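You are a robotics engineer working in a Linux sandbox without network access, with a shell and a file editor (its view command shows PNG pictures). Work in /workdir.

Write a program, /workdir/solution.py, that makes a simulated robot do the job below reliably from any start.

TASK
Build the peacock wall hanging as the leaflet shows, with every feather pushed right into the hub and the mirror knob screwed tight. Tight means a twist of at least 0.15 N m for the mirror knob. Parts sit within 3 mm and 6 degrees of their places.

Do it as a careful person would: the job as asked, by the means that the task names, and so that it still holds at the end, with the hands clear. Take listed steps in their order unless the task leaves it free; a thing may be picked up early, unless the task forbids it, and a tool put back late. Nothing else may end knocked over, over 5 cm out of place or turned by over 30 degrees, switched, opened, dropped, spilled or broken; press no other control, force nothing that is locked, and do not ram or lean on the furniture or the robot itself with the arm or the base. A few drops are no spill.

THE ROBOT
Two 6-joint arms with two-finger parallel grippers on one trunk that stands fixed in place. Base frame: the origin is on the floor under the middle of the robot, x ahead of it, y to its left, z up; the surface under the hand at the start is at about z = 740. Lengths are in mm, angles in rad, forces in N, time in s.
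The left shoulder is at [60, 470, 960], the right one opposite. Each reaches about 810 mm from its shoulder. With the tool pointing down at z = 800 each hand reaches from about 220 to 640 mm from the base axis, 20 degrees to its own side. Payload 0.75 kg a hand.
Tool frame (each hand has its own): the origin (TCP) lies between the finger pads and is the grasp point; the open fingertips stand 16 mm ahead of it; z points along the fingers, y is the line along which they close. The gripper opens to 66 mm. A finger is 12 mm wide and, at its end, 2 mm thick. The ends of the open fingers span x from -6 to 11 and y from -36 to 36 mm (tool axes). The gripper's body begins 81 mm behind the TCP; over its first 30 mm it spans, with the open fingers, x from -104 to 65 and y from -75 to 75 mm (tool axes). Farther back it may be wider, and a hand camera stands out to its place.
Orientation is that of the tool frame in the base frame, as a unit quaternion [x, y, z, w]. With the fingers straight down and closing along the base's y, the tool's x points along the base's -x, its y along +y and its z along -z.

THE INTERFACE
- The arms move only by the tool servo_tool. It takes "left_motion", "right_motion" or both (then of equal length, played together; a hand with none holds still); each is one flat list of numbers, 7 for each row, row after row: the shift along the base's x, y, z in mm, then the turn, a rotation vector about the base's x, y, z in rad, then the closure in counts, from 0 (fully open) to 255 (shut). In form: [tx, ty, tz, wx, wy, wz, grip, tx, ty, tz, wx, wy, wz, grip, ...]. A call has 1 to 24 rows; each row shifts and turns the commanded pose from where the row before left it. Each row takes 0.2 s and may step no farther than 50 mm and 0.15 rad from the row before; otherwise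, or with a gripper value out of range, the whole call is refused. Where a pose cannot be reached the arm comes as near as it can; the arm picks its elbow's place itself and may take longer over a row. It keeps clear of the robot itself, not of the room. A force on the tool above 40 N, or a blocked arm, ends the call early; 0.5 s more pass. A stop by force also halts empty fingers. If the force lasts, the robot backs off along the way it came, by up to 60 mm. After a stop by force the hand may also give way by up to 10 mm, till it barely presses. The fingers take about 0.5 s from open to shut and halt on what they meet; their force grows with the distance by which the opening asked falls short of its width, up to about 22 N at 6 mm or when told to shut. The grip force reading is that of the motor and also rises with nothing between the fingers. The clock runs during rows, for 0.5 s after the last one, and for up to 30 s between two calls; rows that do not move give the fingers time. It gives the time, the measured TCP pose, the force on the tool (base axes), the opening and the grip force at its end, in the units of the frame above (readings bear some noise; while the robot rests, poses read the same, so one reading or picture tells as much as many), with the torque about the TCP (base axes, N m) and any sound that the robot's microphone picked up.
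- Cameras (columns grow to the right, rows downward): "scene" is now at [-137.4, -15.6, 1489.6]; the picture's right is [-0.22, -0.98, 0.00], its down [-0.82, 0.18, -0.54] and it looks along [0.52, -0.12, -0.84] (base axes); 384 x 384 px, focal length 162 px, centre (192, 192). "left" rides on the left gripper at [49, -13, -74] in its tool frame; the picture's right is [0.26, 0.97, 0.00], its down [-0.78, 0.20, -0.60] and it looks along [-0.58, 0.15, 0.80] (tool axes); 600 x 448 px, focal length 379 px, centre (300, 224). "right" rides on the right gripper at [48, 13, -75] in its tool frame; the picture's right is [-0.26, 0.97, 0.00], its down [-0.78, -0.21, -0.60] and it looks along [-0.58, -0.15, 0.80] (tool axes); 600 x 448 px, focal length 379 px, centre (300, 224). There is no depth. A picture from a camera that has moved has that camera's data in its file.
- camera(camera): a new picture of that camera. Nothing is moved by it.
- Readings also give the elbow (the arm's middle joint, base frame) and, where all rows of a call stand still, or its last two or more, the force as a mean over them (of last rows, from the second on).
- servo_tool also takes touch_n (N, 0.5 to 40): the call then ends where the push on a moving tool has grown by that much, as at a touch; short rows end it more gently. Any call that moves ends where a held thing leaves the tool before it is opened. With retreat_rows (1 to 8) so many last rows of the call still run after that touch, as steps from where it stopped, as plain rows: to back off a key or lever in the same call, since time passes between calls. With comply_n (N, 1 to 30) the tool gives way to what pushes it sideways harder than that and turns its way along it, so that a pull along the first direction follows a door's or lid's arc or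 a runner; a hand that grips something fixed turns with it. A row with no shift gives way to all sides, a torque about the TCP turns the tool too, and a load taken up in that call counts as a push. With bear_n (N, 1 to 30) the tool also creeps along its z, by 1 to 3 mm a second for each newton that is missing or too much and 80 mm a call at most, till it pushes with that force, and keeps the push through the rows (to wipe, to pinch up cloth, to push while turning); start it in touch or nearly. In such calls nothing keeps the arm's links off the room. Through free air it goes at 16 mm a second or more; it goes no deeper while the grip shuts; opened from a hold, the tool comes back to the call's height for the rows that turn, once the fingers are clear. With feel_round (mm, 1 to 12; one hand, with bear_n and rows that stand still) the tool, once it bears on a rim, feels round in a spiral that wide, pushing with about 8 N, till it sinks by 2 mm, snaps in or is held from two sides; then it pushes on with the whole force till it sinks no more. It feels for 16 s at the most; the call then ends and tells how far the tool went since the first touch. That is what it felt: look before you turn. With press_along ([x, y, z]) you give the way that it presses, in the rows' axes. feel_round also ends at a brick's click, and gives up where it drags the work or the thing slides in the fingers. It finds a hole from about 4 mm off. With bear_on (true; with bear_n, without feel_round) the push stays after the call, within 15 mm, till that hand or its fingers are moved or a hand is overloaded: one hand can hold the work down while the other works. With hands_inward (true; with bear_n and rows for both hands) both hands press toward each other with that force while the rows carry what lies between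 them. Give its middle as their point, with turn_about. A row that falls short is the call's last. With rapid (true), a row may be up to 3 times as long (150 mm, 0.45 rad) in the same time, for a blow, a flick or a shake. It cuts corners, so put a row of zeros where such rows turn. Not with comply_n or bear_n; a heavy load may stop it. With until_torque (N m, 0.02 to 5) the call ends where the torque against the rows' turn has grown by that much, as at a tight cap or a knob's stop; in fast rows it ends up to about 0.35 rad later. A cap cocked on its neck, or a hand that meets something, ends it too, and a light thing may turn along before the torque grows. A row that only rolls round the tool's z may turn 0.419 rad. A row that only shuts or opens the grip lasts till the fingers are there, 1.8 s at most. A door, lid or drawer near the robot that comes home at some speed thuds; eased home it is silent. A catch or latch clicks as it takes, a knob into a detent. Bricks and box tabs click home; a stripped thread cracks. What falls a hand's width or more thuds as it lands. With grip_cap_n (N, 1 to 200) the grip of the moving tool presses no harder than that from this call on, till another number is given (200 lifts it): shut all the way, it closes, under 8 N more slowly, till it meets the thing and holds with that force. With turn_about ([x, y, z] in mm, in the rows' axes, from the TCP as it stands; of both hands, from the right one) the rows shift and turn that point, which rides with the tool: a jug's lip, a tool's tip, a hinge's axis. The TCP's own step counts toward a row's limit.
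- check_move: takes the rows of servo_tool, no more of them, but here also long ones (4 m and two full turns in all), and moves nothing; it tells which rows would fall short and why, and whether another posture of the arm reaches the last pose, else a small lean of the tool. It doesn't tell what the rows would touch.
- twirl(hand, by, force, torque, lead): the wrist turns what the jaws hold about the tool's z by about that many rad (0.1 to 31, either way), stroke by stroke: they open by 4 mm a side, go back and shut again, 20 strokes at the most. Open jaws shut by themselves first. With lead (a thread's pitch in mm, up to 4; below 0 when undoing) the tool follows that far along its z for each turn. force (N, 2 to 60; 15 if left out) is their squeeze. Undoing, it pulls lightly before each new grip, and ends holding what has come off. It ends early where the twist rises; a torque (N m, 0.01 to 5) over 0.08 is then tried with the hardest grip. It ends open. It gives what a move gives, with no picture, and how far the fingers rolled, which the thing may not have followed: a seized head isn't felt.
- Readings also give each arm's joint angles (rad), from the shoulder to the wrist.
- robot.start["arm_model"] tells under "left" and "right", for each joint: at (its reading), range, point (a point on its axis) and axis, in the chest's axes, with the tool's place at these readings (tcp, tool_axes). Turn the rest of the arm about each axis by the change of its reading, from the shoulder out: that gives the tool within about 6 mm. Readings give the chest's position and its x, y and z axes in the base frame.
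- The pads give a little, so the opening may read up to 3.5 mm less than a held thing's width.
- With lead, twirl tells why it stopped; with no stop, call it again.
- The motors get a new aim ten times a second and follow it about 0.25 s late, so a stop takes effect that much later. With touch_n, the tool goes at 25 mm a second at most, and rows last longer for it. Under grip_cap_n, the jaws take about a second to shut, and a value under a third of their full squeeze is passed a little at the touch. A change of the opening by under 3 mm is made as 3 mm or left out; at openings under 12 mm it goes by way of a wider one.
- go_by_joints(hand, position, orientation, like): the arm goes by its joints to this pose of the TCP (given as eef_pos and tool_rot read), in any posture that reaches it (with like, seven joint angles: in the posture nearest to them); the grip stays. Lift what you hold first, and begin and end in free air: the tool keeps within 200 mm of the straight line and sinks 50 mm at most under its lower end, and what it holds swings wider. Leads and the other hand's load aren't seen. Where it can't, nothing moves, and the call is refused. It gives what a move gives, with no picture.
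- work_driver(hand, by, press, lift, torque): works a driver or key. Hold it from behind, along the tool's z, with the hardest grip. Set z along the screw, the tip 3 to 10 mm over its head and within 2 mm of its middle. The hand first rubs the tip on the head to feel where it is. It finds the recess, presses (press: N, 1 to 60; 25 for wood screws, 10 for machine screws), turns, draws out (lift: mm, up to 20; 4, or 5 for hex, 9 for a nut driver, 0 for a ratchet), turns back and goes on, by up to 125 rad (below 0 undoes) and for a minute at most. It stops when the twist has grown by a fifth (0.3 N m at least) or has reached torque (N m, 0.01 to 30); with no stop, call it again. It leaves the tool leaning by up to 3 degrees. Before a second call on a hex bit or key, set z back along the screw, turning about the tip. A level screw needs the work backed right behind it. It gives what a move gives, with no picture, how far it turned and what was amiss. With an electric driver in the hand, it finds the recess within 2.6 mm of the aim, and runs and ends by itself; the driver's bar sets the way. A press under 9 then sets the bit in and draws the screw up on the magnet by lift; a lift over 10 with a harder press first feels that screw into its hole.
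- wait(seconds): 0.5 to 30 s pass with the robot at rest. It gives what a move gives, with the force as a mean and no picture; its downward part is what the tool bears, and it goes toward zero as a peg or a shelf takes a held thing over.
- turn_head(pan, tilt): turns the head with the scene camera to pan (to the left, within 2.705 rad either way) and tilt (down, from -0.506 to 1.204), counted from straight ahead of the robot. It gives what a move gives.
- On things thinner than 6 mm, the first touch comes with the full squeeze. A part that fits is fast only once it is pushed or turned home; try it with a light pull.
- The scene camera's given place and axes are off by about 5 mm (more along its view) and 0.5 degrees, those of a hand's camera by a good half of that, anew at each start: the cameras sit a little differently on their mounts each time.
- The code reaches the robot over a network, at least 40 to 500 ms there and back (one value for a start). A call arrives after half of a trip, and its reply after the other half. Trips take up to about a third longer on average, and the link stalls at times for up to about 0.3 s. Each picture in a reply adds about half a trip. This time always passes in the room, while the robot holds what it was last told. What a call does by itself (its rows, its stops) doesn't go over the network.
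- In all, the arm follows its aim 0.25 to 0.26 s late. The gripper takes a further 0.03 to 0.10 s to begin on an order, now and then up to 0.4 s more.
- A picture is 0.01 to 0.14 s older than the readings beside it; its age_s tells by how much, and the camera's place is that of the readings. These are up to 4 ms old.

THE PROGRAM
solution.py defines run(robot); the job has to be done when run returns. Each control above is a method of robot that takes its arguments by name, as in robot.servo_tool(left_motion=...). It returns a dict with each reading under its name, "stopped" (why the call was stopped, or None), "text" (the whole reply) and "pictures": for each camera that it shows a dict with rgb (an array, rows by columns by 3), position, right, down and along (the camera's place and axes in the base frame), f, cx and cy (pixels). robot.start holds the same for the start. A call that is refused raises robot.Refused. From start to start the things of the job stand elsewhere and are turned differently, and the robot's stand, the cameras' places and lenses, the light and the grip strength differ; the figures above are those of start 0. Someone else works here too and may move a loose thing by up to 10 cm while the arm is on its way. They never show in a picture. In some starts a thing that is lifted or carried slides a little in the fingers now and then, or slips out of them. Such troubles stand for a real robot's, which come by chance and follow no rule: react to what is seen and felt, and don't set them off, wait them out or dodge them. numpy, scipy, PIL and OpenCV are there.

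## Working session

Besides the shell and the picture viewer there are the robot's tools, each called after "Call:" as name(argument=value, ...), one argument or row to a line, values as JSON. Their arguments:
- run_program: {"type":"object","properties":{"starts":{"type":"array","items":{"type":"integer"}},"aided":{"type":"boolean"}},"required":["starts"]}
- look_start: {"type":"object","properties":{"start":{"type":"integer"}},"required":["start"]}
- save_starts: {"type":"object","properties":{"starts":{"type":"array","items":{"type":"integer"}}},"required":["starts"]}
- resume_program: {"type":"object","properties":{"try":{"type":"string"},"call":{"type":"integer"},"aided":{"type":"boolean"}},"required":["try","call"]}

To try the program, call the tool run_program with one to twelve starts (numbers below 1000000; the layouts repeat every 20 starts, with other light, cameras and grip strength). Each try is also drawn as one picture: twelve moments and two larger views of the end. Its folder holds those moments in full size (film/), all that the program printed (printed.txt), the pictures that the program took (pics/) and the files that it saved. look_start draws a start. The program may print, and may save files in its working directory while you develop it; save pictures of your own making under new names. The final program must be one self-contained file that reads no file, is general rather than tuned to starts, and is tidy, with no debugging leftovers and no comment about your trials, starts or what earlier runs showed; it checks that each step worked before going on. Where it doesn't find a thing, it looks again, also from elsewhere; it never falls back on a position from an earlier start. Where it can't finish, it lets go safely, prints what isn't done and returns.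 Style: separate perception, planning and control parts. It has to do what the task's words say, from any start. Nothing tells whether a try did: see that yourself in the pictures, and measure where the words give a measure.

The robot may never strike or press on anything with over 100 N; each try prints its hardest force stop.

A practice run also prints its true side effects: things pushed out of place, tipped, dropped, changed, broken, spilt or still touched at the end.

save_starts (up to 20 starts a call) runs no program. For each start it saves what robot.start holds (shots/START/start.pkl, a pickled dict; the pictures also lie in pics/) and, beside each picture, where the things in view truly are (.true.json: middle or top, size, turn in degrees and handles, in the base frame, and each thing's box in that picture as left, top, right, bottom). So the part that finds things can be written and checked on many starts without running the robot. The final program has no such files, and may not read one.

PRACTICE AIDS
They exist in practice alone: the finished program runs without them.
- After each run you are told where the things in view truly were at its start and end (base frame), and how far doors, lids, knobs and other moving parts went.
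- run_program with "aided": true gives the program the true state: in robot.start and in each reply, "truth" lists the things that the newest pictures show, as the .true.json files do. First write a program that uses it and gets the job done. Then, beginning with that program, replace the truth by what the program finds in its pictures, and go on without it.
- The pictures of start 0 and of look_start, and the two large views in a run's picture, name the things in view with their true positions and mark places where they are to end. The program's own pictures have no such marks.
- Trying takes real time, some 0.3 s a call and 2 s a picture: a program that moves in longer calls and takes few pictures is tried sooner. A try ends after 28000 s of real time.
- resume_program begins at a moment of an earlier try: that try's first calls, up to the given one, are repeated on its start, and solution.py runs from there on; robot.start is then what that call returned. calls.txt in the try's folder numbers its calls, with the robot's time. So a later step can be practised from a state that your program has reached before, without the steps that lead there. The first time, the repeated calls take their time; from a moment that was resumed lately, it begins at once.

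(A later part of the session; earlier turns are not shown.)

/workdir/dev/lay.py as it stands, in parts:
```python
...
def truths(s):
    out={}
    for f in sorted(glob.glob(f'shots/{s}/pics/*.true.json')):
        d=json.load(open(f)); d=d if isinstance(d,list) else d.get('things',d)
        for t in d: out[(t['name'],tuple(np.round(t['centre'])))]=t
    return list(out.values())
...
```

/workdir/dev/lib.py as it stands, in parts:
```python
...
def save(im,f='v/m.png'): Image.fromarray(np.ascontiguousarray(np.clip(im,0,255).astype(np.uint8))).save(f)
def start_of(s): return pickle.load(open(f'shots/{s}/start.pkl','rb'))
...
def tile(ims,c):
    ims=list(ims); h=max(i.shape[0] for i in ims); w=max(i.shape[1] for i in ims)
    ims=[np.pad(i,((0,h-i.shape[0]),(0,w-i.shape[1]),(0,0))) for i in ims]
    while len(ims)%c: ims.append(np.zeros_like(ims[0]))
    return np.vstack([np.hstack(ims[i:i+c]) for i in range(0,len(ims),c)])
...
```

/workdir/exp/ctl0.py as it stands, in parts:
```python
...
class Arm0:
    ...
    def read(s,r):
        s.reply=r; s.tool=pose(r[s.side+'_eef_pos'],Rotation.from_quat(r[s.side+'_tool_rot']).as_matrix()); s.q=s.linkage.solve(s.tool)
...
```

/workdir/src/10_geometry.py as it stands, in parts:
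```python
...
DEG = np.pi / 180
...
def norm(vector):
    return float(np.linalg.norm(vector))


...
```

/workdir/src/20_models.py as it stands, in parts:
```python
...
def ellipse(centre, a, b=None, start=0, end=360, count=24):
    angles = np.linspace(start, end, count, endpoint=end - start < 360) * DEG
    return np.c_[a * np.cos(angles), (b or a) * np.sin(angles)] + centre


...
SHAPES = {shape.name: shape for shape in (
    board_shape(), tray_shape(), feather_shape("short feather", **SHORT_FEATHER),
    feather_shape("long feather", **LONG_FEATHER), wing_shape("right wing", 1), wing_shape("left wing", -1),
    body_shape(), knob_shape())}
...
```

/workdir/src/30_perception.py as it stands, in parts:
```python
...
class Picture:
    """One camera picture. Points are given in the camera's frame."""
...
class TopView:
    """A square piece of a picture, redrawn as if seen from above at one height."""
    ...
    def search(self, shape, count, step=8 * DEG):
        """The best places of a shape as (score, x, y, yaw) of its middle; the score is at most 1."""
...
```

```bash
cd /workdir && cat src/50_control.py exp/common.py
```

```text
# ======================================================================================
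# Control
# ======================================================================================

class Arm:
    """One arm. Its soft joints sag and stick, so every aim leads the wanted angles by that much."""
    STIFFNESS = np.array([80.0, 100.0, 120.0, 30.0, 30.0, 17.0]) * 1000

    def __init__(self, robot, side):
        self.robot, self.side, self.linkage = robot, side, Linkage(robot.start, side)
        self.offsets = np.zeros(6)
        self.closure = 0
        self.note(robot.start)
        self.aim, self.way, self.trim = self.joints, np.zeros(6), np.zeros(6)
        self.command, self.adrift = self.linkage.forward(self.aim), True

    def note(self, reply):
        self.reply = reply
        self.opening = reply[self.side + "_gripper_width"]
        read = pose(reply[self.side + "_eef_pos"], Rotation.from_quat(reply[self.side + "_tool_rot"]).as_matrix())
        self.joints, solved = joints_of(reply[self.side + "_joint angles"]), self.linkage.solve(read)
        if solved is not None and np.abs(solved - self.joints).max() < 0.02:
            self.joints = (self.joints + solved) / 2

    @property
    def tool(self):
        """Where the tool truly is."""
        return self.linkage.forward(self.joints + self.offsets)

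    def joints_for(self, tool):
        return self.linkage.solve(tool) - self.offsets

    def lead(self, joints, way):
        """How far an aim has to lie beyond the joints for them to go on moving that way."""
        reach = norm((self.linkage.chain(joints)[1][3] - self.linkage.shoulder)[:2]) / 100
        sag = np.array([0, 2.8 - 4.9 * reach, -4.4 - 1.15 * reach, 0, 0, 0])
        play = np.array([4.0, 1.4 + 2.5 * reach, 7.5, 2.7, 2.0, 4.0])
        return (sag + way * play) / 1000

    def anchor(self):
        """Makes sure of where the robot is aiming, after something else than rows has moved it."""
        aim = self.joints + self.lead(self.joints, 0)
        tool = self.linkage.forward(aim)
        self.note(self.robot.go_by_joints(hand=self.side, position=tool[:3, 3].tolist(),
                                          orientation=Rotation.from_matrix(tool[:3, :3]).as_quat().tolist(),
                                          like=np.insert(aim, 2, 0).tolist()))
        self.aim, self.command, self.way, self.trim = aim, tool, np.zeros(6), np.zeros(6)
        self.adrift = False

    def rows_to(self, aim):
        """The rows from the present aim to a new one, in the steps that the robot resolves."""
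        for count in range(1, 200):
            tools = [self.linkage.forward(joints) for joints in np.linspace(self.aim, aim, count + 1)]
            steps = [step_between(a, b) for a, b in zip(tools, tools[1:])]
            if all(norm(step[:3]) < 48 and norm(step[3:]) < 0.145 for step in steps):
                break
        self.aim, rows = aim, []
        for tool in tools[1:]:
            step = step_between(self.command, tool)
            step = np.r_[step[:3].round(1), step[3:].round(4)]
            self.command = stepped(self.command, step)
            rows.append([*step, self.closure])
        return rows

    def send(self, aims, **options):
        rows = [row for aim in aims for row in self.rows_to(aim)]
        for first in range(0, len(rows), 24):
            motion = np.ravel(rows[first:first + 24]).tolist()
            self.note(self.robot.servo_tool(**{self.side + "_motion": motion}, **options))
            if self.reply["stopped"] or "out of reach" in self.reply["text"]:
                print("STOP", self.reply["stopped"])
                self.aim, self.command, self.adrift = self.joints, self.linkage.forward(self.joints), True
                return False
        return True

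    def follow(self, path, force=None, learn=False, **options):
        """Runs through joint angles; with a force, the tool bears that way while it does."""
        aims, last = [], self.joints
        for joints in path:
            self.way = np.where(np.abs(joints - last) > 0.0004, np.sign(joints - last), self.way)
            aims.append(joints + self.lead(joints, self.way) + self.trim + self.strain(joints, force))
            last = joints
        done = self.send(aims + aims[-1:], **options)
        if done and learn and force is None:
            self.trim += 0.25 * np.clip(path[-1] - self.joints, -0.006, 0.006)
        return done

    def strain(self, joints, force):
        return 0 if force is None else self.linkage.jacobian(joints + self.offsets)[:3].T @ force / self.STIFFNESS

    def travel(self, tool):
        """A quick move through free air, straight in the joints."""
        goal = self.joints_for(tool)
        last = goal - (goal - self.joints) * min(1.0, 0.06 / np.abs(goal - self.joints).max())
        return self.follow([last, goal], learn=False)

    def glide(self, *tools, speed=10.0, **options):
        """Straight moves of the tool from pose to pose, by speed mm a row."""
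        path = []
        for start, end in zip((self.tool, *tools), tools):
            step = step_between(start, end)
            count = int(np.ceil(max(norm(step[:3]), 200 * norm(step[3:]), 0.1) / speed))
            path += [self.joints_for(stepped(start, step * (i + 1) / count)) for i in range(count)]
        return self.follow(path, **options)

    def settle(self, tool, within=0.5):
        """Goes on correcting until the readings put the tool there."""
        for _ in range(6):
            miss = step_between(self.tool, tool)
            if norm(miss[:3]) < within and norm(miss[3:]) < within / 70:
                return True
            self.glide(tool)
        return False

    def push(self, force, rows=3):
        """Bears with a force from where the tool stands."""
        strain = self.strain(self.joints, force)
        self.way = np.sign(strain)
        aim = self.joints + self.lead(self.joints, self.way) + self.trim + strain
        return self.send(list(np.linspace(self.aim, aim, rows + 1)[1:]) + [aim])

    def rest(self):
        """Takes all strain off the joints."""
        self.way = np.zeros(6)
        return self.send([self.joints + self.lead(self.joints, 0) + self.trim])

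    def grip(self, opening, **options):
        self.closure = round(255 * (1 - opening / 66))
        self.send([self.aim] * 2, **options)


import pickle
from PIL import Image
np.set_printoptions(precision=2, suppress=True, linewidth=190)
DOWN = np.diag([-1.0, 1.0, -1.0])
def downward(position, yaw): return pose(position, rot_z(yaw) @ DOWN)
def feasible(L,q):
    return q is not None and np.all(q>L.limits[:,0]+.06) and np.all(q<L.limits[:,1]-.06) and q[2]>.45 and q[4]>.3 and abs(q[3])<1.5
def truth_pose(t,name=None):
    n={'peacock board':'board','peacock body':'body','mirror knob':'knob'}.get(t['name'],t['name'])
    if n=='peacock wing': n=name or 'right wing'
    if n not in SHAPES: return None,None
    sh=SHAPES[n]; R=rot_z(t['yaw']*DEG); c=np.array(t['centre'],float)-R@np.r_[sh.middle[:2],0]; c[2]=t['foot_top_z'][0]+(10 if n=='board' else 0)
    return n,pose(c,R)
def desc(T): return '[%.1f %.1f %.1f | %.1f %.1f %.1f]'%(*T[:3,3],*(rotvec(T)/DEG))
def st(v): return '[%.1f %.1f %.1f | %.2f %.2f %.2f]'%(*v[:3],*(v[3:]/DEG))
def setup(robot):
    arms=[Arm(robot,h) for h in('left','right')]; V=Vision(robot,arms)
    for a in arms:
        a.anchor(); V.shoot(a); a.travel(downward((280,400*(1 if a.side=='left' else -1),950),0))
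    truth=[truth_pose(t) for t in robot.start['truth']]
    board=Thing(V.belief,SHAPES['board']).put([T for n,T in truth if n=='board'][0])
    return arms,V,truth,board
def calibrate(a,V,board):
    b=np.arctan2(*(board.place[:3,3]-a.linkage.shoulder)[1::-1])
    for d,z in((0,900),(1.3,850),(-1.3,850)):
        for back in np.arange(60,300,20):
            p=board.place[:3,3]-heading(b+d)*60-heading(b)*(back-60); p[2]=z; T=downward(p,b+d)
            if feasible(a.linkage,a.linkage.solve(T)): break
        a.travel(T); f=V.follow(V.shoot(a),board); print('cal',a.side,f and (f.matched,f.expected),a.offsets*1e3,desc(board.place))
def grip_frame(x,y,yaw,z=2.5,tilt=0):
    return flat(x,y,z,yaw)@pose((0,0,0),rot_y(tilt)@np.diag([1.,-1,-1]))@pose(-FINGERTIP)
def pick(a,V,thing,G,width):
    a.closure=0; T=thing.place@G
    a.travel(raised(a.tool,max(0,850-a.tool[2,3]))); a.travel(raised(T,85))
    a.glide(shifted(raised(T,40),T[:3,0]*12),learn=True); f=V.follow(V.shoot(a),thing)
    a.closure=round(255*(1-min(66,width+18)/66)); T=thing.place@G; a.glide(raised(T,16),speed=6,learn=True); a.glide(T,speed=3); e=step_between(T,a.tool)
    a.grip(0); a.grip(0); held=inverse(a.tool)@thing.place
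    a.glide(raised(T,30),raised(T,80),speed=10)
    H,g=V.in_hand(V.shoot(a),thing.shape,held); print('pick',f and (f.matched,f.expected),st(e),a.opening,'in hand',g.matched,g.expected,st(step_between(held,H)))
    return H
def sound(a):
    return [l for l in a.reply['text'].split('\n') if any(w in l for w in('sound','click','thud','heard','microphone'))]
```

```bash
cd /workdir && cat exp/h.py exp/i.py exp/j.py; cat dev/lib.py dev/lay.py dev/t_scene.py dev/mont.py; ls runs; cat runs/017_start13/printed.txt | head -80
```

```text
def run(robot):
    (L,R),V,truth,board=setup(robot); calibrate(R,V,board); sh=SHAPES['short feather']; G=grip_frame(52,0,0)
    Ts=[T for n,T in truth if n=='short feather' and feasible(R.linkage,R.linkage.solve(T@G))]
    ks=[k for k in(7,5,3,1) if all(feasible(R.linkage,R.linkage.solve(board.place@flat(0,0,0,slot_angle(k))@pose((r,0,z))@G)) for r,z in((62,80),(30,0),(62,0)))]
    for T,k in list(zip(Ts,ks))[:2]:
        fe=Thing(V.belief,sh).put(T); H=pick(R,V,fe,G,24)
        def goal(r,z,pitch=0): return board.place@flat(0,0,0,slot_angle(k))@pose((r,0,z),rot_y(-pitch))@inverse(H)
        def state(tag):
            rel=inverse(board.place@flat(0,0,0,slot_angle(k)))@R.tool@H; print(tag,desc(rel),*sound(R))
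        def seen(tag):
            nonlocal H
            b=board.place; board.stirred(); p=V.shoot(R); H,f=V.in_hand(p,sh,H); g=V.follow(p,board); state(tag+' board %s'%((inverse(flat(0,0,0,slot_angle(k)))@inverse(b)@board.place@flat(0,0,0,slot_angle(k)))[:2,3]))
        R.travel(raised(goal(64,0),80)); R.glide(goal(64,35),learn=True); p=V.shoot(R); H,f=V.in_hand(p,sh,H); V.follow(p,board)
        P=.05; R.glide(goal(64,8,P),speed=5,learn=True); seen('hover k%d'%k)
        R.glide(goal(57,-1,P),goal(44,-1,P),speed=2); state('entered'); seen('')
        e=-heading(yaw_of(board.place)+slot_angle(k))
        R.glide(goal(36,0,.01),speed=2); seen('36')
        for F in(2,3,4,5,6,8,10):
            R.glide(goal(31,0,0),speed=1.5,force=e*F); seen('push %d'%F)
            if (inverse(board.place@flat(0,0,0,slot_angle(k)))@R.tool@H)[0,3]<32.6 and F>3: break
        R.rest(); R.grip(40); R.glide(raised(R.tool,50)); R.grip(66); board.stirred(); p=V.shoot(R); V.follow(p,board)
        f=V.fit_lying(p,sh,board.place@flat(0,0,0,slot_angle(k))@pose((36,0,0)),6); print('end',f.matched,desc(inverse(board.place@flat(0,0,0,slot_angle(k)))@V.camera(p)@f.frame))
        board.shape=board.shape.joined(sh,flat(0,0,0,slot_angle(k))@pose((32,0,0)))
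def run(robot):
    (L,R),V,truth,board=setup(robot); calibrate(R,V,board); a=R
    def choose(T,seat,Gs):
        for G in Gs:
            if all(feasible(a.linkage,a.linkage.solve(X)) for X in(T@G,raised(T@G,85),board.place@seat@G,raised(board.place@seat@G,50))): return G
    def place(sh,T,Gs,width,zs,top):
        seat=pose((0,0,zs)); G=choose(T,seat,Gs); th=Thing(V.belief,sh).put(T); H=pick(a,V,th,G,width)
        goal=lambda z: board.place@pose((0,0,z))@inverse(H)
        rel=lambda: inverse(board.place)@a.tool@H
        def state(tag):
            r=rel(); print(tag,st(np.r_[apply(r,sh.middle)-sh.middle,rotvec(r)]),a.opening,*sound(a))
        def seen(tag):
            nonlocal H
            board.stirred(1,.01); p=V.shoot(a); H,f=V.in_hand(p,sh,H); g=V.follow(p,board); state('  seen %d %s'%(f.matched,g and g.matched))
        a.travel(goal(70)); a.glide(goal(50),learn=True); seen('')
        for attempt in range(4):
            a.glide(goal(top+6),speed=4,learn=True); seen('hover')
            a.glide(goal(top-5),speed=2); state('down'); seen('')
            if apply(rel(),sh.middle)[2]-sh.middle[2]<top-2.5: break
        return goal,state,seen,lambda:H
    def release(opening):
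        a.rest(); a.grip(opening); a.glide(raised(a.tool,25),raised(a.tool,60),speed=8); a.grip(66)
    for n,T in truth:
        if n!='right wing': continue
        c=apply(T,SHAPES[n].middle); b=np.arctan2(*(c-a.linkage.shoulder)[1::-1]); a.travel(downward(c+UP*120,b)); p=V.shoot(a)
        f=max((f for m in('right wing','left wing') for f in V.find(p,SHAPES[m],c,70)),key=lambda f:f.share*f.matched); s=1 if f.shape.name[0]=='r' else -1; print(f.shape.name,f.matched,f.expected)
        T=flat(*f.place[:2,3],745,yaw_of(f.place))
        goal,state,seen,H=place(f.shape,T,[grip_frame(26*s,-15,np.pi/2+s*37*DEG+k) for k in(0,np.pi)],40,14.6,23.6)
        a.glide(goal(14),speed=2); state('seat')
        for F in(2,5): a.glide(goal(14),speed=2,force=-UP*F); state('push')
        seen(''); release(48); board.shape=board.shape.joined(f.shape,pose((0,0,14.6))); V.follow(V.shoot(a),board)
    T=[T for n,T in truth if n=='body'][0]; sh=SHAPES['body']
    goal,state,seen,H=place(sh,T,[grip_frame(0,-13,k) for k in(-np.pi/2,np.pi/2)],40,24.6,43)
    a.glide(goal(35),speed=2); seen(''); a.glide(goal(24),speed=2); state('seat')
    for F in(2,5): a.glide(goal(24),speed=2,force=-UP*F); state('push')
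    seen(''); release(50); board.shape=board.shape.joined(sh,pose((0,0,24.6))); V.follow(V.shoot(a),board)
    T=[T for n,T in truth if n=='knob'][0]; sh=SHAPES['knob']; b=np.arctan2(*(T[:3,3]-a.linkage.shoulder)[1::-1]); T=flat(*T[:3,3],b+np.pi)
    G=grip_frame(3.3,0,0,z=4); H=pick(a,V,Thing(V.belief,sh).put(T),G,27); print(H[:3,3])
    stud=lambda: apply(board.place,(*STUD,0)); b=np.arctan2(*(stud()-a.linkage.shoulder)[1::-1])
    goal=lambda z: shifted(downward(stud()+UP*z,b),-downward((0,0,0),b)[:3,:3]@H[:3,3])
    def state(tag): print(tag,apply(a.tool,H[:3,3])-stud(),a.opening,a.joints[5],*sound(a))
    a.travel(goal(80)); a.glide(goal(60),learn=True); p=V.shoot(a); H,f=V.in_hand(p,sh,H); g=V.follow(p,board); print(f.matched,g and g.matched,H[:3,3])
    a.glide(goal(51),speed=4,learn=True); state('hover'); a.glide(goal(38),speed=2); state('down'); V.shoot(a)
    a.glide(goal(38),speed=2,force=-UP*2); state('push')
    for i in range(3):
        a.note(robot.twirl(hand='right',by=20,force=15,torque=.25,lead=1.25)); state('twirl'); print(a.reply['stopped'],a.reply['text'].split('head pan')[-1]); V.shoot(a)
def run(robot):
    robot.start.setdefault('arm_model',AM); a=Arm(robot,'right'); a.offsets=np.array([0.02,-2.3,3.24,-27.2,26.7,-21.9])*1e-3
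    T0=a.tool; a.closure=255; a.anchor(); k=np.array([1.58,-.42,17.68]); top=apply(T0,k)+[.19,.32,0]; b=yaw_of(T0@pose(rotation=DOWN)); top[2]-=49.7
    goal=lambda z,turn,k: shifted(downward(top+UP*z,b-turn),-downward((0,0,0),b-turn)[:3,:3]@k)
    def state(tag): print(tag,apply(a.tool,k)-top,a.opening,'q6 %.2f lag %.1f'%(a.joints[5],(a.aim-a.joints)[5]*1e3),a.reply['right_wrist_torque'],*sound(a))
    a.glide(goal(60,0,k)); a.glide(*[goal(52,t,k) for t in(-.9,-1.8,-2.6)],speed=25); a.glide(goal(48,-2.6,k),speed=2); state('hover'); a.glide(goal(38,-2.6,k),speed=2); state('down')
    z=39; dz=0
    for stroke in range(9):
        done=a.follow([a.joints_for(goal(z+dz-1.5-(t+2.6)/6.28,t,k)) for t in np.linspace(-2.5,2.6,46)],until_torque=.2); state('turned %d'%stroke); robot.camera(camera='right')
        if not done: break
        z-=.83; k=np.array([0,0,17.68]); dz=0
        a.rest(); a.grip(38); a.follow([a.joints_for(goal(z+1,t,k)) for t in np.linspace(2.6,-2.6,38)]); a.grip(0); a.grip(0); state('regrip')
    print(a.reply['stopped']); t=a.joints[5]-T0q if 0 else None
    for i in range(8):
        a.send([a.aim+np.eye(6)[5]*.015]*2); state('more')
    robot.camera(camera='right'); a.rest(); a.grip(40); a.glide(raised(a.tool,60)); robot.camera(camera='right')
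import pickle,sys,json,glob,time
from PIL import Image
for _f in sorted(glob.glob('src/*.py')): exec(compile(open(_f).read(),_f,'exec'))
np.set_printoptions(precision=2, suppress=True, linewidth=190)
def loadpic(f):
    f=f.replace('.png','').replace('.json','')
    d=json.load(open(f+'.json')); d['rgb']=np.array(Image.open(f+'.png').convert('RGB')); return d
def save(im,f='v/m.png'): Image.fromarray(np.ascontiguousarray(np.clip(im,0,255).astype(np.uint8))).save(f)
def start_of(s): return pickle.load(open(f'shots/{s}/start.pkl','rb'))
def draw(pic,items,s=1,mask=True):
    im=pic.rgb.copy()
    if mask:
        e=cv2.morphologyEx(pic.blocked,cv2.MORPH_GRADIENT,np.ones((2,2)))>0; im[e]=(0,255,255)
    im=cv2.resize(im,None,fx=s,fy=s,interpolation=cv2.INTER_CUBIC).clip(0,255).astype(np.uint8)
    for shape,frame in items:
        e=visible_edges(pic,shape,frame)
        for uv in pic.project(apply(frame,e['point'])): cv2.circle(im,tuple((uv*s*16-8).astype(int)),int(10+4*s),(255,0,255),-1,cv2.LINE_AA,4)
    return im
def tile(ims,c):
    ims=list(ims); h=max(i.shape[0] for i in ims); w=max(i.shape[1] for i in ims)
    ims=[np.pad(i,((0,h-i.shape[0]),(0,w-i.shape[1]),(0,0))) for i in ims]
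    while len(ims)%c: ims.append(np.zeros_like(ims[0]))
    return np.vstack([np.hstack(ims[i:i+c]) for i in range(0,len(ims),c)])
def truth_pose(t,name=None):
    n={'peacock board':'board','peacock body':'body','mirror knob':'knob'}.get(t['name'],t['name'])
    if n=='peacock wing': n=name or 'right wing'
    if n not in SHAPES: return None,None
    sh=SHAPES[n]; R=rot_z(t['yaw']*DEG); c=np.array(t['centre'],float)-R@np.r_[sh.middle[:2],0]; c[2]=t['foot_top_z'][0]+(10 if n=='board' else 0)
    return n,pose(c,R)
def mounts(S,h):
    pic=Picture(S['pictures'][h]); m=S['arm_model'][h]
    T=pose(S[h+'_eef_pos'],nearest_rotation(np.array(m['tool_axes']).T)); M=inverse(T)@pic.read_pose
    f=Fit(pic,fingertip_shape(66),lambda x:inverse(stepped(M,x)),np.diag([3,3,3,.004,.004,.004])**2*9,reaches=(36,28,20,12,8,5,3,2.5))
    return M,inverse(f.frame)
def blockf(pic,Mt,w):
    for sd in(1,-1): pic.block(apply(inverse(Mt),finger_corners(w,sd)))
exec(open('dev/lib.py').read())
def truths(s):
    out={}
    for f in sorted(glob.glob(f'shots/{s}/pics/*.true.json')):
        d=json.load(open(f)); d=d if isinstance(d,list) else d.get('things',d)
        for t in d: out[(t['name'],tuple(np.round(t['centre'])))]=t
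    return list(out.values())
if __name__=='__main__':
    print(truths(0)[0]); ims=[]
    for s in range(20):
        im=np.full((230,340,3),255,np.uint8); k=.27
        P=lambda p:(int(170-p[1]*k),int(245-p[0]*k))
        for sy in(470,-470):
            cv2.circle(im,P((60,sy)),int(590*k),(150,200,255),1,cv2.LINE_AA)
        for t in truths(s):
            n,T=truth_pose(t)
            if n:
                cv2.polylines(im,[np.array([P(p) for p in apply(T,np.c_[SHAPES[n].outline,0*SHAPES[n].outline[:,0]])])],True,(0,0,0),1,cv2.LINE_AA)
                if n=='board': cv2.circle(im,P(T[:3,3]),int(52*k),(200,150,0),1)
            else:
                sz=np.array(t['size'][:2])/2; c=np.array([[1,1],[1,-1],[-1,-1],[-1,1]])*sz@rot_z(t['yaw']*DEG)[:2,:2].T+t['centre'][:2]
                cv2.polylines(im,[np.array([P(p) for p in c])],True,(255,0,0),1,cv2.LINE_AA)
        cv2.putText(im,str(s),(4,16),0,.55,(0,0,255),2); ims.append(im)
    save(tile(ims,4))
exec(open('dev/lay.py').read().split("if __name__")[0])
ims=[]
for s in range(20):
    S=start_of(s); p=Picture(S['pictures']['scene']); t0=time.time()
    p.blocked[cv2.dilate(np.uint8(p.rgb.max(2)<.45*np.median(p.rgb.max(2))),np.ones((3,3)))>0]=1
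    view=TopView(p,p.read_pose,(480,0,750),680,5.0); tr=truths(s)
    B=view.search(SHAPES['board'],1,5*DEG)[0]; b=[t for t in tr if 'board' in t['name']][0]
    out='%2d board %.2f %3.0f %3.0f %3.0f |'%(s,B[0],B[1]-b['centre'][0],B[2]-b['centre'][1],wrap(B[3]-b['yaw']*DEG)/DEG)
    for sc,x,y,yaw in view.search(SHAPES['tray'],3,4*DEG):
        t=min((t for t in tr if 'tray' in t['name']),key=lambda t:norm(np.subtract(t['centre'][:2],(x,y))))
        out+=' %.2f %4.0f %4.0f %3.0f |'%(sc,x-t['centre'][0],y-t['centre'][1],wrap(2*(yaw-t['yaw']*DEG-np.pi/2))/2/DEG)
    print(out,'%.1f'%(time.time()-t0))
import sys
from PIL import Image, ImageDraw
def mont(files,out,cols=3,scale=1.0,rot=0,crop=None):
    ims=[Image.open(f).convert('RGB') for f in files]
    if crop: ims=[i.crop(crop) for i in ims]
    if rot: ims=[i.rotate(rot) for i in ims]
    ims=[i.resize((int(i.width*scale),int(i.height*scale)),Image.LANCZOS) for i in ims]
    w=max(i.width for i in ims);h=max(i.height for i in ims)
    cols=min(cols,len(ims))
    W=Image.new('RGB',(w*cols,h*((len(ims)+cols-1)//cols)))
    for k,i in enumerate(ims):
        ImageDraw.Draw(i).text((3,3),files[k].split('/')[-1],fill=(255,0,0))
        W.paste(i,(w*(k%cols),h*(k//cols)))
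    W.save(out)
if __name__=='__main__':
    import argparse
    a=argparse.ArgumentParser(); a.add_argument('f',nargs='+'); a.add_argument('-o',default='v/m.png'); a.add_argument('-c',type=int,default=3); a.add_argument('-s',type=float,default=1); a.add_argument('-r',type=int,default=0); a.add_argument('--crop',type=int,nargs=4)
    a=a.parse_args(); mont(a.f,a.o,a.c,a.s,a.r,a.crop)
002_start1
003_start0
004_start0
005_start0
006_start0
007_start0
008_start0
008_start11
008_start2
009_start0
009_start2
010_start0
010_start2
011_start0
012_start0
012_start2
013_start0
014_start0
015_start0
016_start13
016_start9
017_start13
018_start13
cal right (268, 343) [  0.46   0.84   1.63 -30.37  23.49  -1.09] [367.6 -67.1 749.8 | -0.0 -0.0 -167.8]
cal right (263, 285) [  0.39   0.07   1.07 -26.55  21.22 -12.94] [366.8 -65.5 749.9 | -0.0 -0.0 -167.2]
cal right (226, 313) [  0.02  -2.3    3.24 -27.21  26.67 -21.92] [365.7 -67.0 750.8 | -0.0 -0.0 -166.8]
left wing 90 95
pick (108, 111) [0.3 0.2 -0.1 | 0.02 -0.07 -0.05] 39.0 in hand 83 102 [-0.1 1.7 -0.9 | -0.25 0.87 0.42]
  seen 66 66 [-1.0 -0.3 51.0 | -0.38 -0.54 -0.48] 39.0
  seen 72 72 [-0.6 1.4 29.8 | -0.22 0.05 -0.14] 39.0
down [-2.4 0.6 24.6 | -0.05 0.56 -0.11] 39.0
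  seen 77 70 [-2.1 0.6 24.5 | 0.26 0.16 -0.09] 39.0
  seen 72 72 [-0.2 0.6 30.5 | 0.12 0.17 -0.12] 39.0
down [1.0 0.5 17.7 | 0.09 -0.12 0.13] 39.0
  seen 86 80 [0.5 0.3 17.4 | 0.02 0.16 0.19] 39.0
seat [-0.1 -0.6 14.1 | 0.02 -0.11 0.08] 39.0
push [-0.2 -0.5 14.6 | -0.07 0.04 0.02] 39.0
push [-0.0 -0.1 14.5 | -0.00 -0.05 -0.18] 39.0
  seen 87 76 [-0.1 0.2 14.4 | -0.01 -0.11 -0.21] 39.0
right wing 92 97
pick (107, 114) [0.2 1.6 0.3 | 0.02 -0.22 0.20] 39.0 in hand 85 101 [0.2 -1.5 -1.3 | -1.97 1.31 -0.50]
  seen 41 121 [1.0 0.3 49.0 | -0.80 0.06 0.31] 39.0
  seen 46 104 [-0.9 0.2 28.6 | -0.76 -0.07 0.34] 39.0
down [-2.4 -0.7 24.0 | -0.12 0.16 0.29] 39.0
  seen 47 103 [-2.2 -0.3 24.4 | 0.14 0.40 0.13] 39.0
  seen 42 102 [-0.2 -0.9 30.6 | -0.41 0.10 0.31] 39.0
down [-0.0 -0.0 18.0 | 0.10 0.04 0.11] 39.0
  seen 56 81 [-0.1 0.3 18.3 | 0.69 -0.45 0.03] 39.0
seat [-0.5 -0.2 15.0 | 0.52 -0.25 0.04] 39.0
push [-0.5 0.1 15.4 | 0.14 -0.02 0.16] 39.0
push [-0.8 -0.1 14.4 | -0.05 -0.06 -0.09] 39.0
  seen 54 79 [-0.5 -0.4 14.8 | 0.60 -0.92 0.04] 39.0
pick (159, 187) [0.5 -0.2 0.8 | -0.04 -0.06 0.00] 38.9 in hand 132 170 [0.2 -0.7 0.8 | -0.67 -0.17 -0.17]
  seen 125 137 [-0.3 -0.8 50.8 | -0.10 -0.26 0.11] 38.9
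  seen 130 138 [-1.6 -0.3 50.5 | -0.21 0.22 -0.10] 38.9
down [-2.2 0.1 42.6 | -0.18 0.53 -0.07] 38.9
  seen 126 147 [-2.0 -0.2 42.9 | -0.05 0.28 -0.18] 38.9
  seen 127 141 [-0.2 0.5 49.1 | 0.05 -0.19 -0.08] 38.9
down [0.1 -0.0 36.9 | -0.03 -0.03 -0.02] 38.9
  seen 128 148 [0.4 0.1 36.9 | -0.06 -0.12 -0.12] 38.9
  seen 133 146 [0.7 0.6 33.4 | 0.15 -0.34 -0.11] 38.9
seat [0.4 0.6 25.0 | 0.08 -0.09 -0.07] 38.9
push [-0.2 0.0 24.4 | 0.09 -0.19 -0.07] 38.9
push [-0.2 -0.1 24.4 | -0.16 0.11 -0.07] 38.9
  seen 131 154 [-0.0 -0.2 24.7 | -0.25 0.48 -0.10] 38.9
pick (62, 78) [-0.5 0.1 1.7 | 0.03 -0.03 0.10] 26.1 in hand 56 66 [1.4 2.3 -2.8 | -0.73 2.97 0.01]
[ 0.99 -0.63 18.29]
51 181 [ 1.58 -0.42 17.68]
hover [-0.19 -0.32 49.71] 26.1 0.019350767548311526
down [-0.33  0.23 38.95] 25.9 0.019556093113358597
push [ 0.06  0.14 38.17] 25.9 0.02314316539864271
twirl [-3.51 -0.45 35.81] 26.3 3.0586052914116255
the arm has no room for the strokes , tilt: [-0.072, 0.99]
fingers rolled: 2.67
strokes: 5
stopped: the arm has no room for the strokes
twirl [-3.78 -2.2  34.2 ] 26.3 3.0594971170002703
the arm has no room for the strokes , tilt: [-0.072, 0.99]
fingers rolled: 0.052
strokes: 3
stopped: the arm has no room for the strokes
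twirl [ 2.19 -3.14 20.8 ] 57.8 3.059866715466465
the grip shut on nothing , tilt: [-0.072, 0.99]
fingers rolled: 0.0
strokes: 0
stopped: the grip shut on nothing
```

View /workdir/start0/pics/000_scene.png

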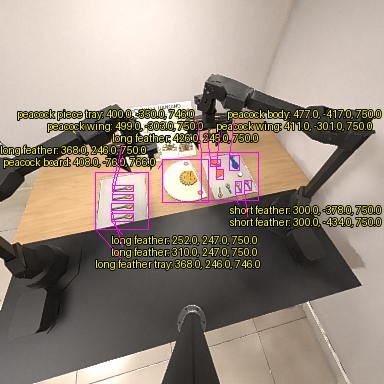

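```bash
cd /workdir && python3 dev/lay.py && python3 - <<'E'
exec(open('dev/lay.py').read().split("if __name__")[0])
for s in range(20):
    tr=truths(s)
    print(s,[(t['name'][:12],np.round(t['centre'][:2]).astype(int).tolist(),round(t['yaw']),[int(v) for v in t['size']]) for t in tr if any(w in t['name'] for w in('leaflet','board','tray'))])
print(set(t['name'] for s in range(20) for t in truths(s)))
E
```

```text
{'name': 'peacock board', 'centre': [408.0, -76.0, 766.0], 'size': [296.0, 206.0, 53.0], 'yaw': 9.0, 'tilt': 0, 'foot_top_z': [740.0, 793.0], 'box': [162, 159, 208, 202]}
0 [('peacock boar', [408, -76], 9, [296, 206, 53]), ('long feather', [368, 246], -91, [250, 310, 12]), ('peacock piec', [400, -350], -90, [250, 310, 12])]
1 [('peacock boar', [417, -65], -177, [296, 206, 53]), ('long feather', [396, 304], -72, [250, 310, 12]), ('peacock piec', [403, -367], -78, [250, 310, 12])]
2 [('peacock boar', [412, 76], -15, [296, 206, 53]), ('peacock piec', [382, -274], -97, [250, 310, 12]), ('long feather', [389, 428], -103, [250, 310, 12])]
3 [('peacock boar', [481, 7], 5, [296, 206, 53]), ('long feather', [484, 330], -82, [250, 310, 12]), ('peacock piec', [500, -350], -90, [250, 310, 12])]
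4 [('peacock boar', [428, -32], -25, [296, 206, 53]), ('long feather', [446, 291], -81, [250, 310, 12]), ('peacock piec', [419, -363], -95, [250, 310, 12])]
5 [('peacock boar', [450, 102], 10, [296, 206, 53]), ('peacock piec', [444, -256], -94, [250, 310, 12]), ('long feather', [437, 406], -97, [250, 310, 12])]
6 [('peacock boar', [502, 119], -164, [296, 206, 53]), ('peacock piec', [500, -222], -92, [250, 310, 12]), ('long feather', [479, 475], -98, [250, 310, 12])]
7 [('peacock boar', [492, -14], 173, [296, 206, 53]), ('long feather', [486, 330], -96, [250, 310, 12]), ('peacock piec', [507, -371], -93, [250, 310, 12])]
8 [('peacock boar', [437, 41], -160, [296, 206, 53]), ('long feather', [443, 362], -99, [250, 310, 12]), ('peacock piec', [429, -261], -89, [250, 310, 12])]
9 [('peacock boar', [397, -26], 168, [296, 206, 53]), ('long feather', [391, 390], -98, [250, 310, 12]), ('peacock piec', [382, -302], -90, [250, 310, 12])]
10 [('peacock boar', [421, -4], 162, [296, 206, 53]), ('peacock piec', [439, -352], -93, [250, 310, 12]), ('long feather', [415, 321], -87, [250, 310, 12])]
11 [('peacock boar', [472, 29], -95, [296, 206, 53]), ('peacock piec', [450, -300], -90, [250, 310, 12]), ('long feather', [454, 358], -100, [250, 310, 12])]
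12 [('peacock boar', [510, -46], -169, [296, 206, 53]), ('long feather', [480, 267], -86, [250, 310, 12]), ('peacock piec', [508, -365], -95, [250, 310, 12])]
13 [('peacock boar', [379, -107], -166, [296, 206, 53]), ('peacock piec', [393, -408], -88, [250, 310, 12]), ('long feather', [374, 256], -98, [250, 310, 12])]
14 [('peacock boar', [374, -42], 27, [296, 206, 53]), ('peacock piec', [372, -353], -91, [250, 310, 12]), ('long feather', [397, 337], -96, [250, 310, 12])]
15 [('peacock boar', [456, 67], -90, [296, 206, 53]), ('peacock piec', [498, -270], -88, [250, 310, 12]), ('long feather', [462, 397], -91, [250, 310, 12])]
16 [('peacock boar', [504, 96], 170, [296, 206, 53]), ('long feather', [495, 387], -90, [250, 310, 12]), ('peacock piec', [500, -254], -87, [250, 310, 12])]
17 [('peacock boar', [416, 78], -88, [296, 206, 53]), ('long feather', [449, 404], -104, [250, 310, 12]), ('peacock piec', [464, -253], -90, [250, 310, 12])]
18 [('peacock boar', [472, -3], -94, [296, 206, 53]), ('peacock piec', [494, -303], -91, [250, 310, 12]), ('long feather', [487, 340], -87, [250, 310, 12])]
19 [('peacock boar', [496, -16], -6, [296, 206, 53]), ('long feather', [483, 318], -87, [250, 310, 12]), ('peacock piec', [485, -359], -87, [250, 310, 12])]
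{'peacock body', 'short feather', 'peacock piece tray', 'long feather tray', 'peacock board', 'peacock wing', 'mirror knob', 'long feather'}
```

View /workdir/v/m.png

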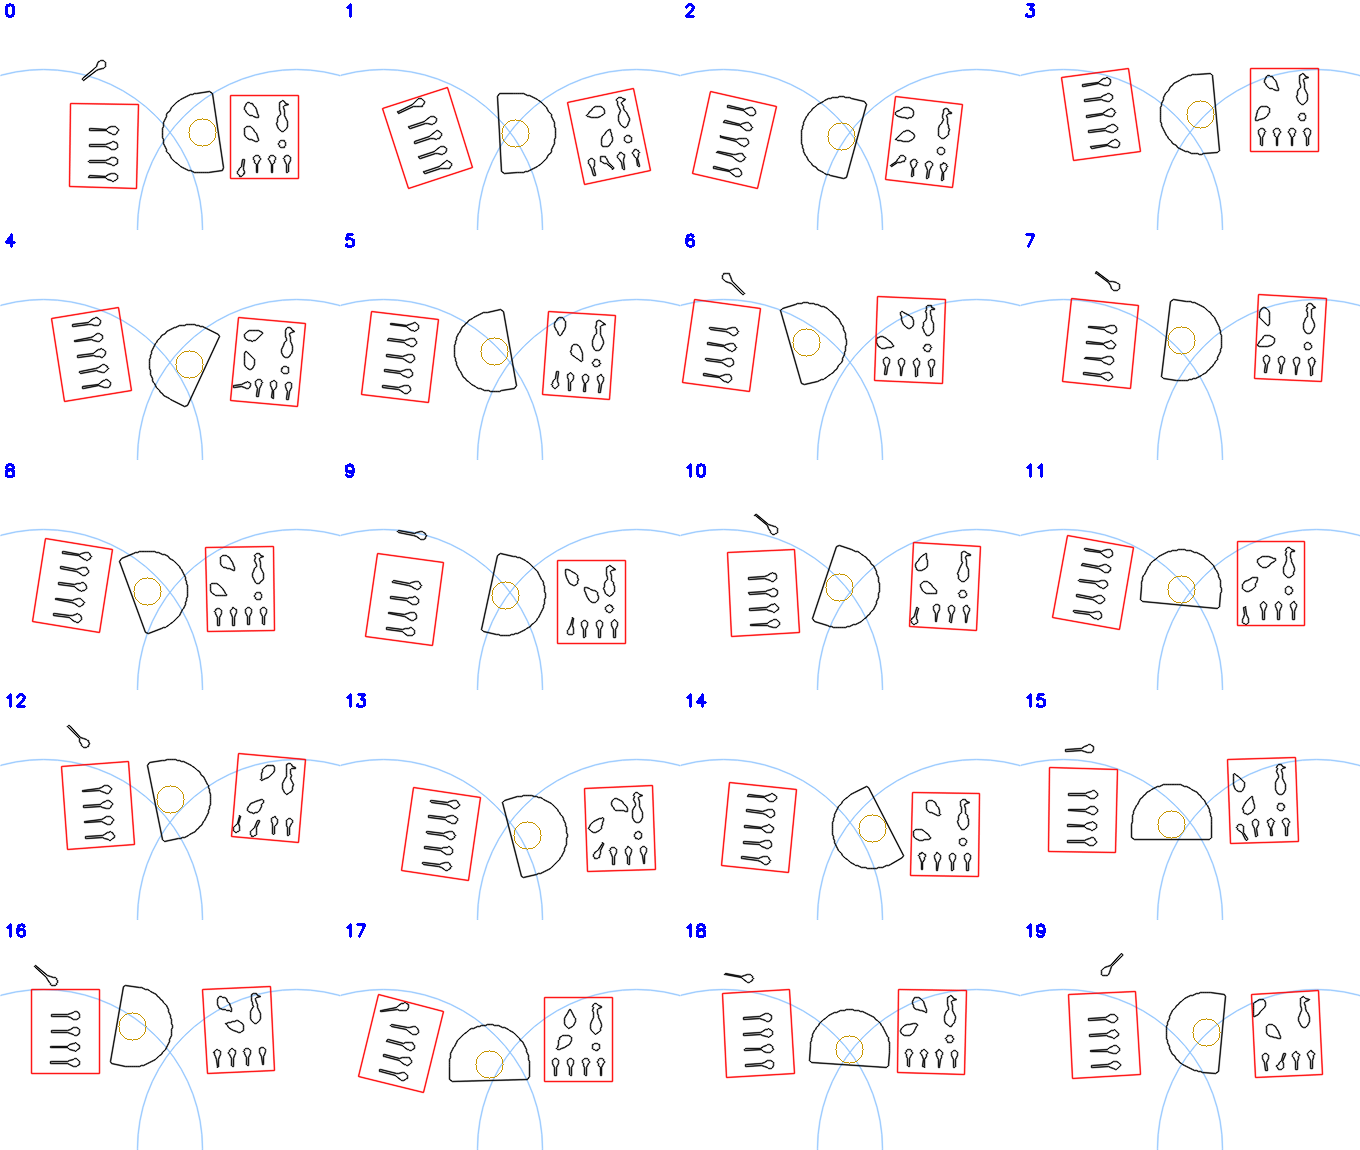

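```bash
cd /workdir && ls runs/*/pics/*scene*.png | head -50; python3 dev/mont.py shots/{0,3,6,9,12,13,14,17,19}/pics/000_scene.png -c 3 -s 1.3; cat runs/018_start13/printed.txt | tail -30
```

```text
runs/002_start1/pics/000_scene.png
runs/003_start0/pics/000_scene.png
runs/003_start0/pics/022_scene.png
runs/004_start0/pics/000_scene.png
runs/005_start0/pics/000_scene.png
runs/006_start0/pics/000_scene.png
runs/007_start0/pics/000_scene.png
runs/008_start0/pics/000_scene.png
runs/008_start11/pics/000_scene.png
runs/008_start2/pics/000_scene.png
runs/009_start0/pics/000_scene.png
runs/009_start2/pics/000_scene.png
runs/010_start0/pics/000_scene.png
runs/010_start2/pics/000_scene.png
runs/011_start0/pics/000_scene.png
runs/012_start0/pics/000_scene.png
runs/012_start0/pics/098_scene.png
runs/012_start2/pics/000_scene.png
runs/013_start0/pics/000_scene.png
runs/014_start0/pics/000_scene.png
runs/015_start0/pics/000_scene.png
runs/016_start13/pics/000_scene.png
runs/016_start9/pics/000_scene.png
runs/017_start13/pics/000_scene.png
hover [ 0.32 -0.25 46.81] 26.1 q6 -2.59 lag -2.9 [0.0, 0.06, -0.04]
down [ 0.37 -0.1  38.5 ] 26.0 q6 -2.59 lag -1.6 [-0.1, 0.1, -0.03]
turned 0 [ 0.21  0.66 38.04] 26.0 q6 2.61 lag 6.7 [-0.12, -0.05, 0.08]
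regrip [ 1.21  1.23 38.23] 24.9 q6 -2.59 lag -2.0 [0.07, -0.09, -0.13]
turned 1 [ 0.42 -1.56 38.16] 24.3 q6 2.61 lag 9.2 [0.02, 0.06, 0.1]
regrip [ 1.99  0.66 37.76] 25.2 q6 -2.59 lag 1.7 [0.22, -0.05, -0.03]
turned 2 [-0.53  2.8  36.06] 24.8 q6 2.62 lag 0.8 [0.0, -0.02, 0.07]
regrip [ 0.29  0.19 41.46] 25.4 q6 -2.59 lag -2.1 [0.03, 0.08, -0.05]
turned 3 [ 0.08  2.4  37.59] 24.8 q6 2.62 lag 3.2 [0.12, -0.12, 0.05]
regrip [ 0.11 -3.82 33.41] 25.9 q6 -2.58 lag -5.7 [0.19, -0.04, 0.0]
turned 4 [-1.34 -1.21 34.26] 25.5 q6 2.62 lag -0.3 [0.12, 0.05, 0.12]
regrip [ 1.65  0.33 35.29] 23.2 q6 -2.59 lag 0.3 [0.0, -0.12, -0.09]
turned 5 [-1.43  1.25 34.24] 21.4 q6 2.61 lag 4.6 [-0.03, 0.15, 0.12]
regrip [ 3.34  0.48 34.14] 24.3 q6 -2.59 lag -2.0 [-0.12, -0.14, -0.02]
turned 6 [-0.91 -0.52 33.6 ] 24.2 q6 2.60 lag 15.3 [0.03, -0.18, 0.12]
regrip [ 2.51  0.11 33.57] 24.9 q6 -2.59 lag -1.2 [-0.04, 0.13, 0.04]
turned 7 [-0.94 -0.72 33.49] 24.8 q6 2.60 lag 17.5 [0.0, 0.08, 0.2]
regrip [ 5.62 -1.33 33.85] 0.0 q6 -2.59 lag 5.0 [0.1, 0.0, -0.09]
turned 8 [ 0.12 -1.63 34.16] 0.0 q6 2.61 lag 10.1 [-0.02, 0.1, 0.05]
regrip [-0.85  3.93 31.94] 0.0 q6 -2.60 lag 11.8 [-0.05, 0.08, -0.1]
None
more [-0.85  3.93 31.94] 0.0 q6 -2.60 lag 24.8 [0.05, -0.07, 0.09]
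more [-0.41  3.64 31.89] 0.0 q6 -2.59 lag 26.8 [0.04, -0.07, 0.12]
more [-0.42  3.63 31.84] 0.0 q6 -2.56 lag 19.6 [0.05, -0.04, 0.08]
more [-0.66  3.29 31.85] 0.0 q6 -2.55 lag 24.1 [0.08, -0.06, 0.09]
more [-1.53  2.13 31.92] 0.0 q6 -2.53 lag 18.1 [0.08, -0.06, 0.09]
more [-0.32  1.46 32.1 ] 0.0 q6 -2.51 lag 15.8 [0.02, 0.06, 0.07]
more [-0.63  2.57 32.18] 0.0 q6 -2.51 lag 21.5 [-0.09, -0.05, 0.11]
more [-1.05  2.   32.19] 0.0 q6 -2.49 lag 22.3 [0.04, -0.07, 0.08]
```

View /workdir/v/m.png

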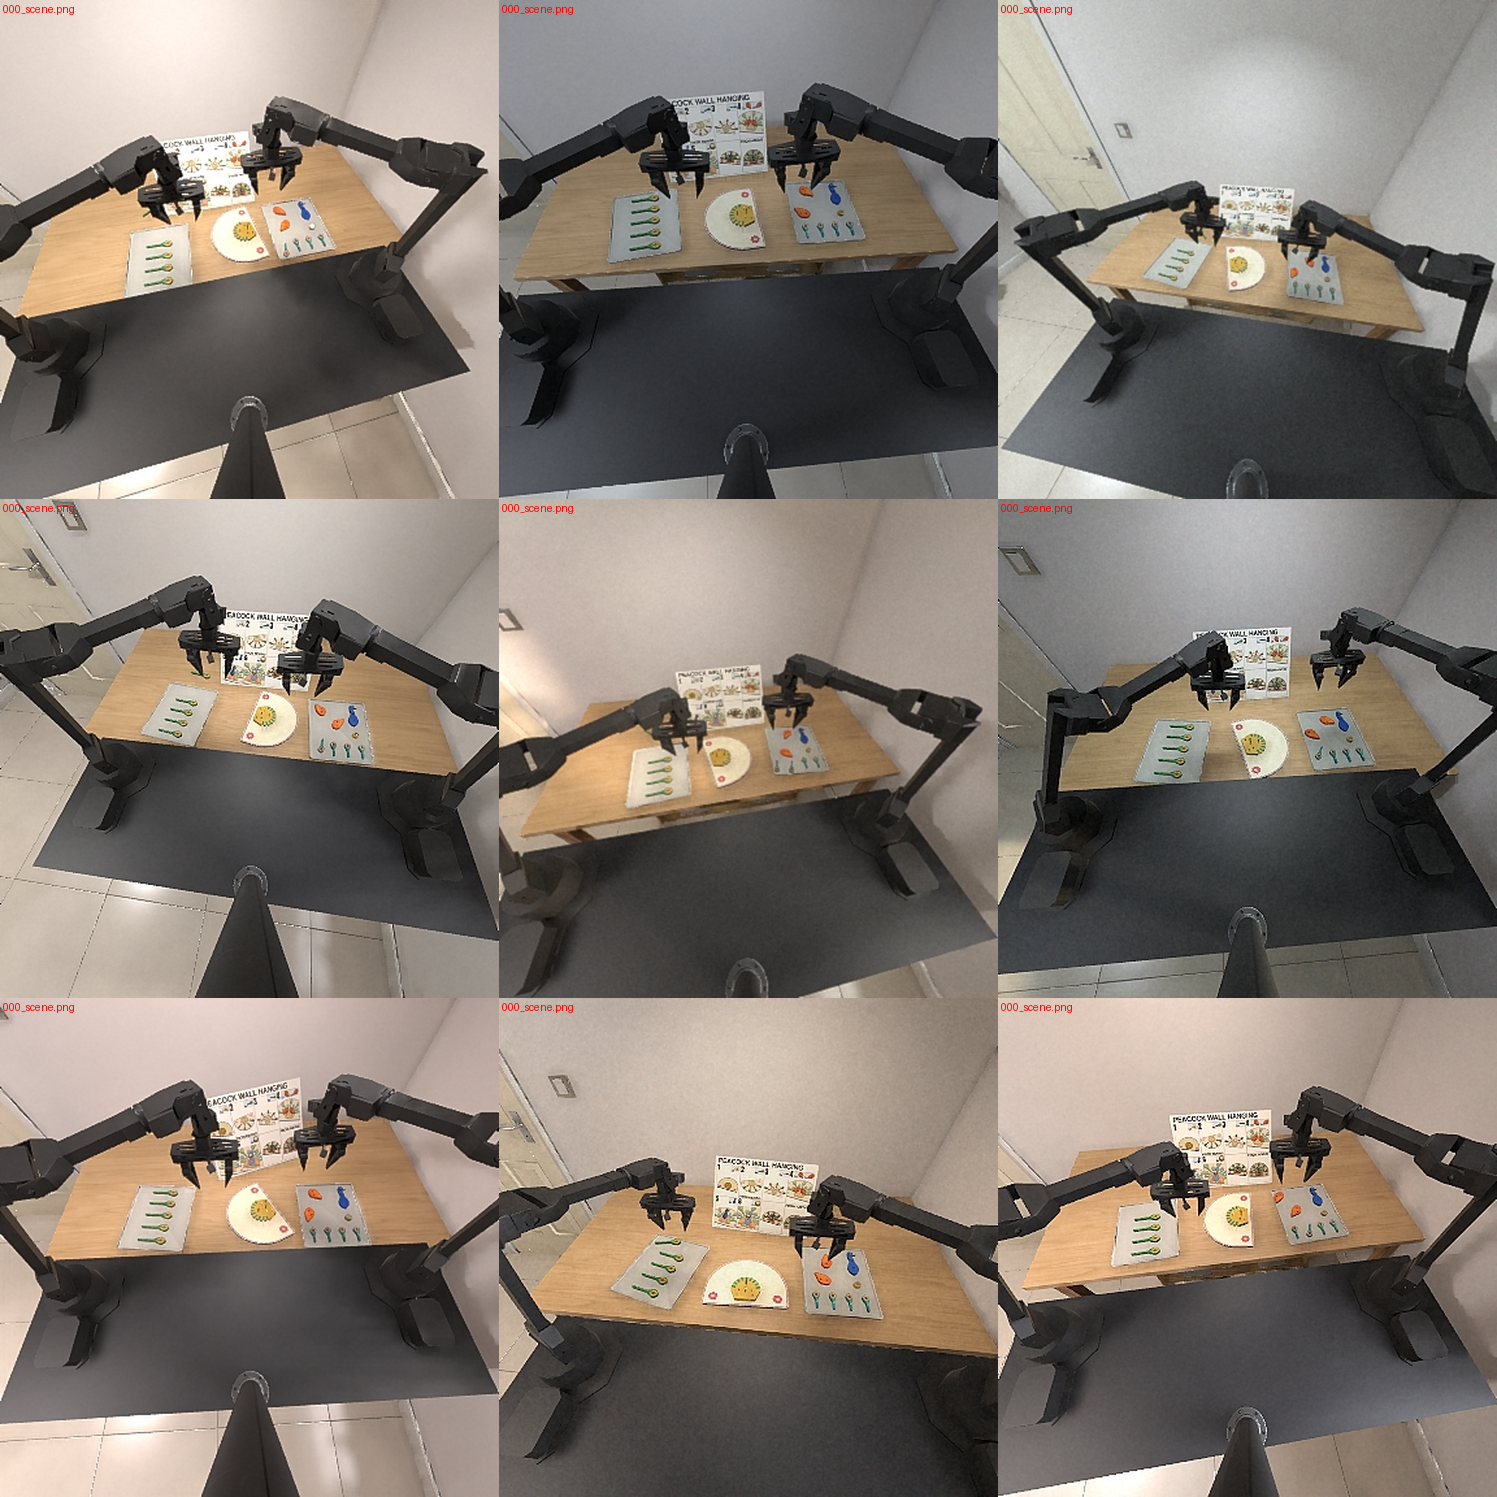

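```bash
cd /workdir && cat > dev/t_scene2.py <<'E'
exec(open('dev/lay.py').read().split("if __name__")[0])
ims=[]
for s in range(20):
    S=start_of(s); p=Picture(S['pictures']['scene']); t0=time.time()
    p.blocked[cv2.dilate(np.uint8(p.rgb.max(2)<.45*np.median(p.rgb.max(2))),np.ones((3,3)))>0]=1
    view=TopView(p,p.read_pose,(480,0,745),680,5.0); tr=truths(s)
    B=view.search(SHAPES['board'],1,5*DEG)[0]
    valid,col=view.layers[0],view.layers[1:3]
    ring=(ellipse(B[1:3],185,count=90)-view.corner)/view.cell; r=ring.astype(int); c=col[:,r[:,1],r[:,0]][:,valid[r[:,1],r[:,0]]>0]
    wood=np.median(c[:,c[1]>np.median(c[1])*.8],1)
    d=np.linalg.norm(col-wood[:,None,None],axis=0); w=np.clip(1.5-d/.12,0,1)
    print(s,wood)
    im=np.dstack([w*255*valid,w*255*valid,w*255*valid+(1-valid)*150]); ims.append(np.ascontiguousarray(im.transpose(1,0,2)[::-1,::-1])[20:215])
save(tile(ims,5))
E
python3 dev/t_scene2.py
```

```text
0 [0.14 0.31]
1 [0.12 0.27]
2 [0.09 0.26]
3 [0.09 0.22]
4 [0.15 0.32]
5 [0.14 0.3 ]
6 [0.1  0.25]
7 [0.14 0.3 ]
8 [0.11 0.29]
9 [0.13 0.29]
10 [0.13 0.31]
11 [0.18 0.34]
12 [0.15 0.34]
13 [0.09 0.25]
14 [0.16 0.32]
15 [0.12 0.28]
16 [0.16 0.37]
17 [0.16 0.36]
18 [0.16 0.32]
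19 [0.17 0.34]
```

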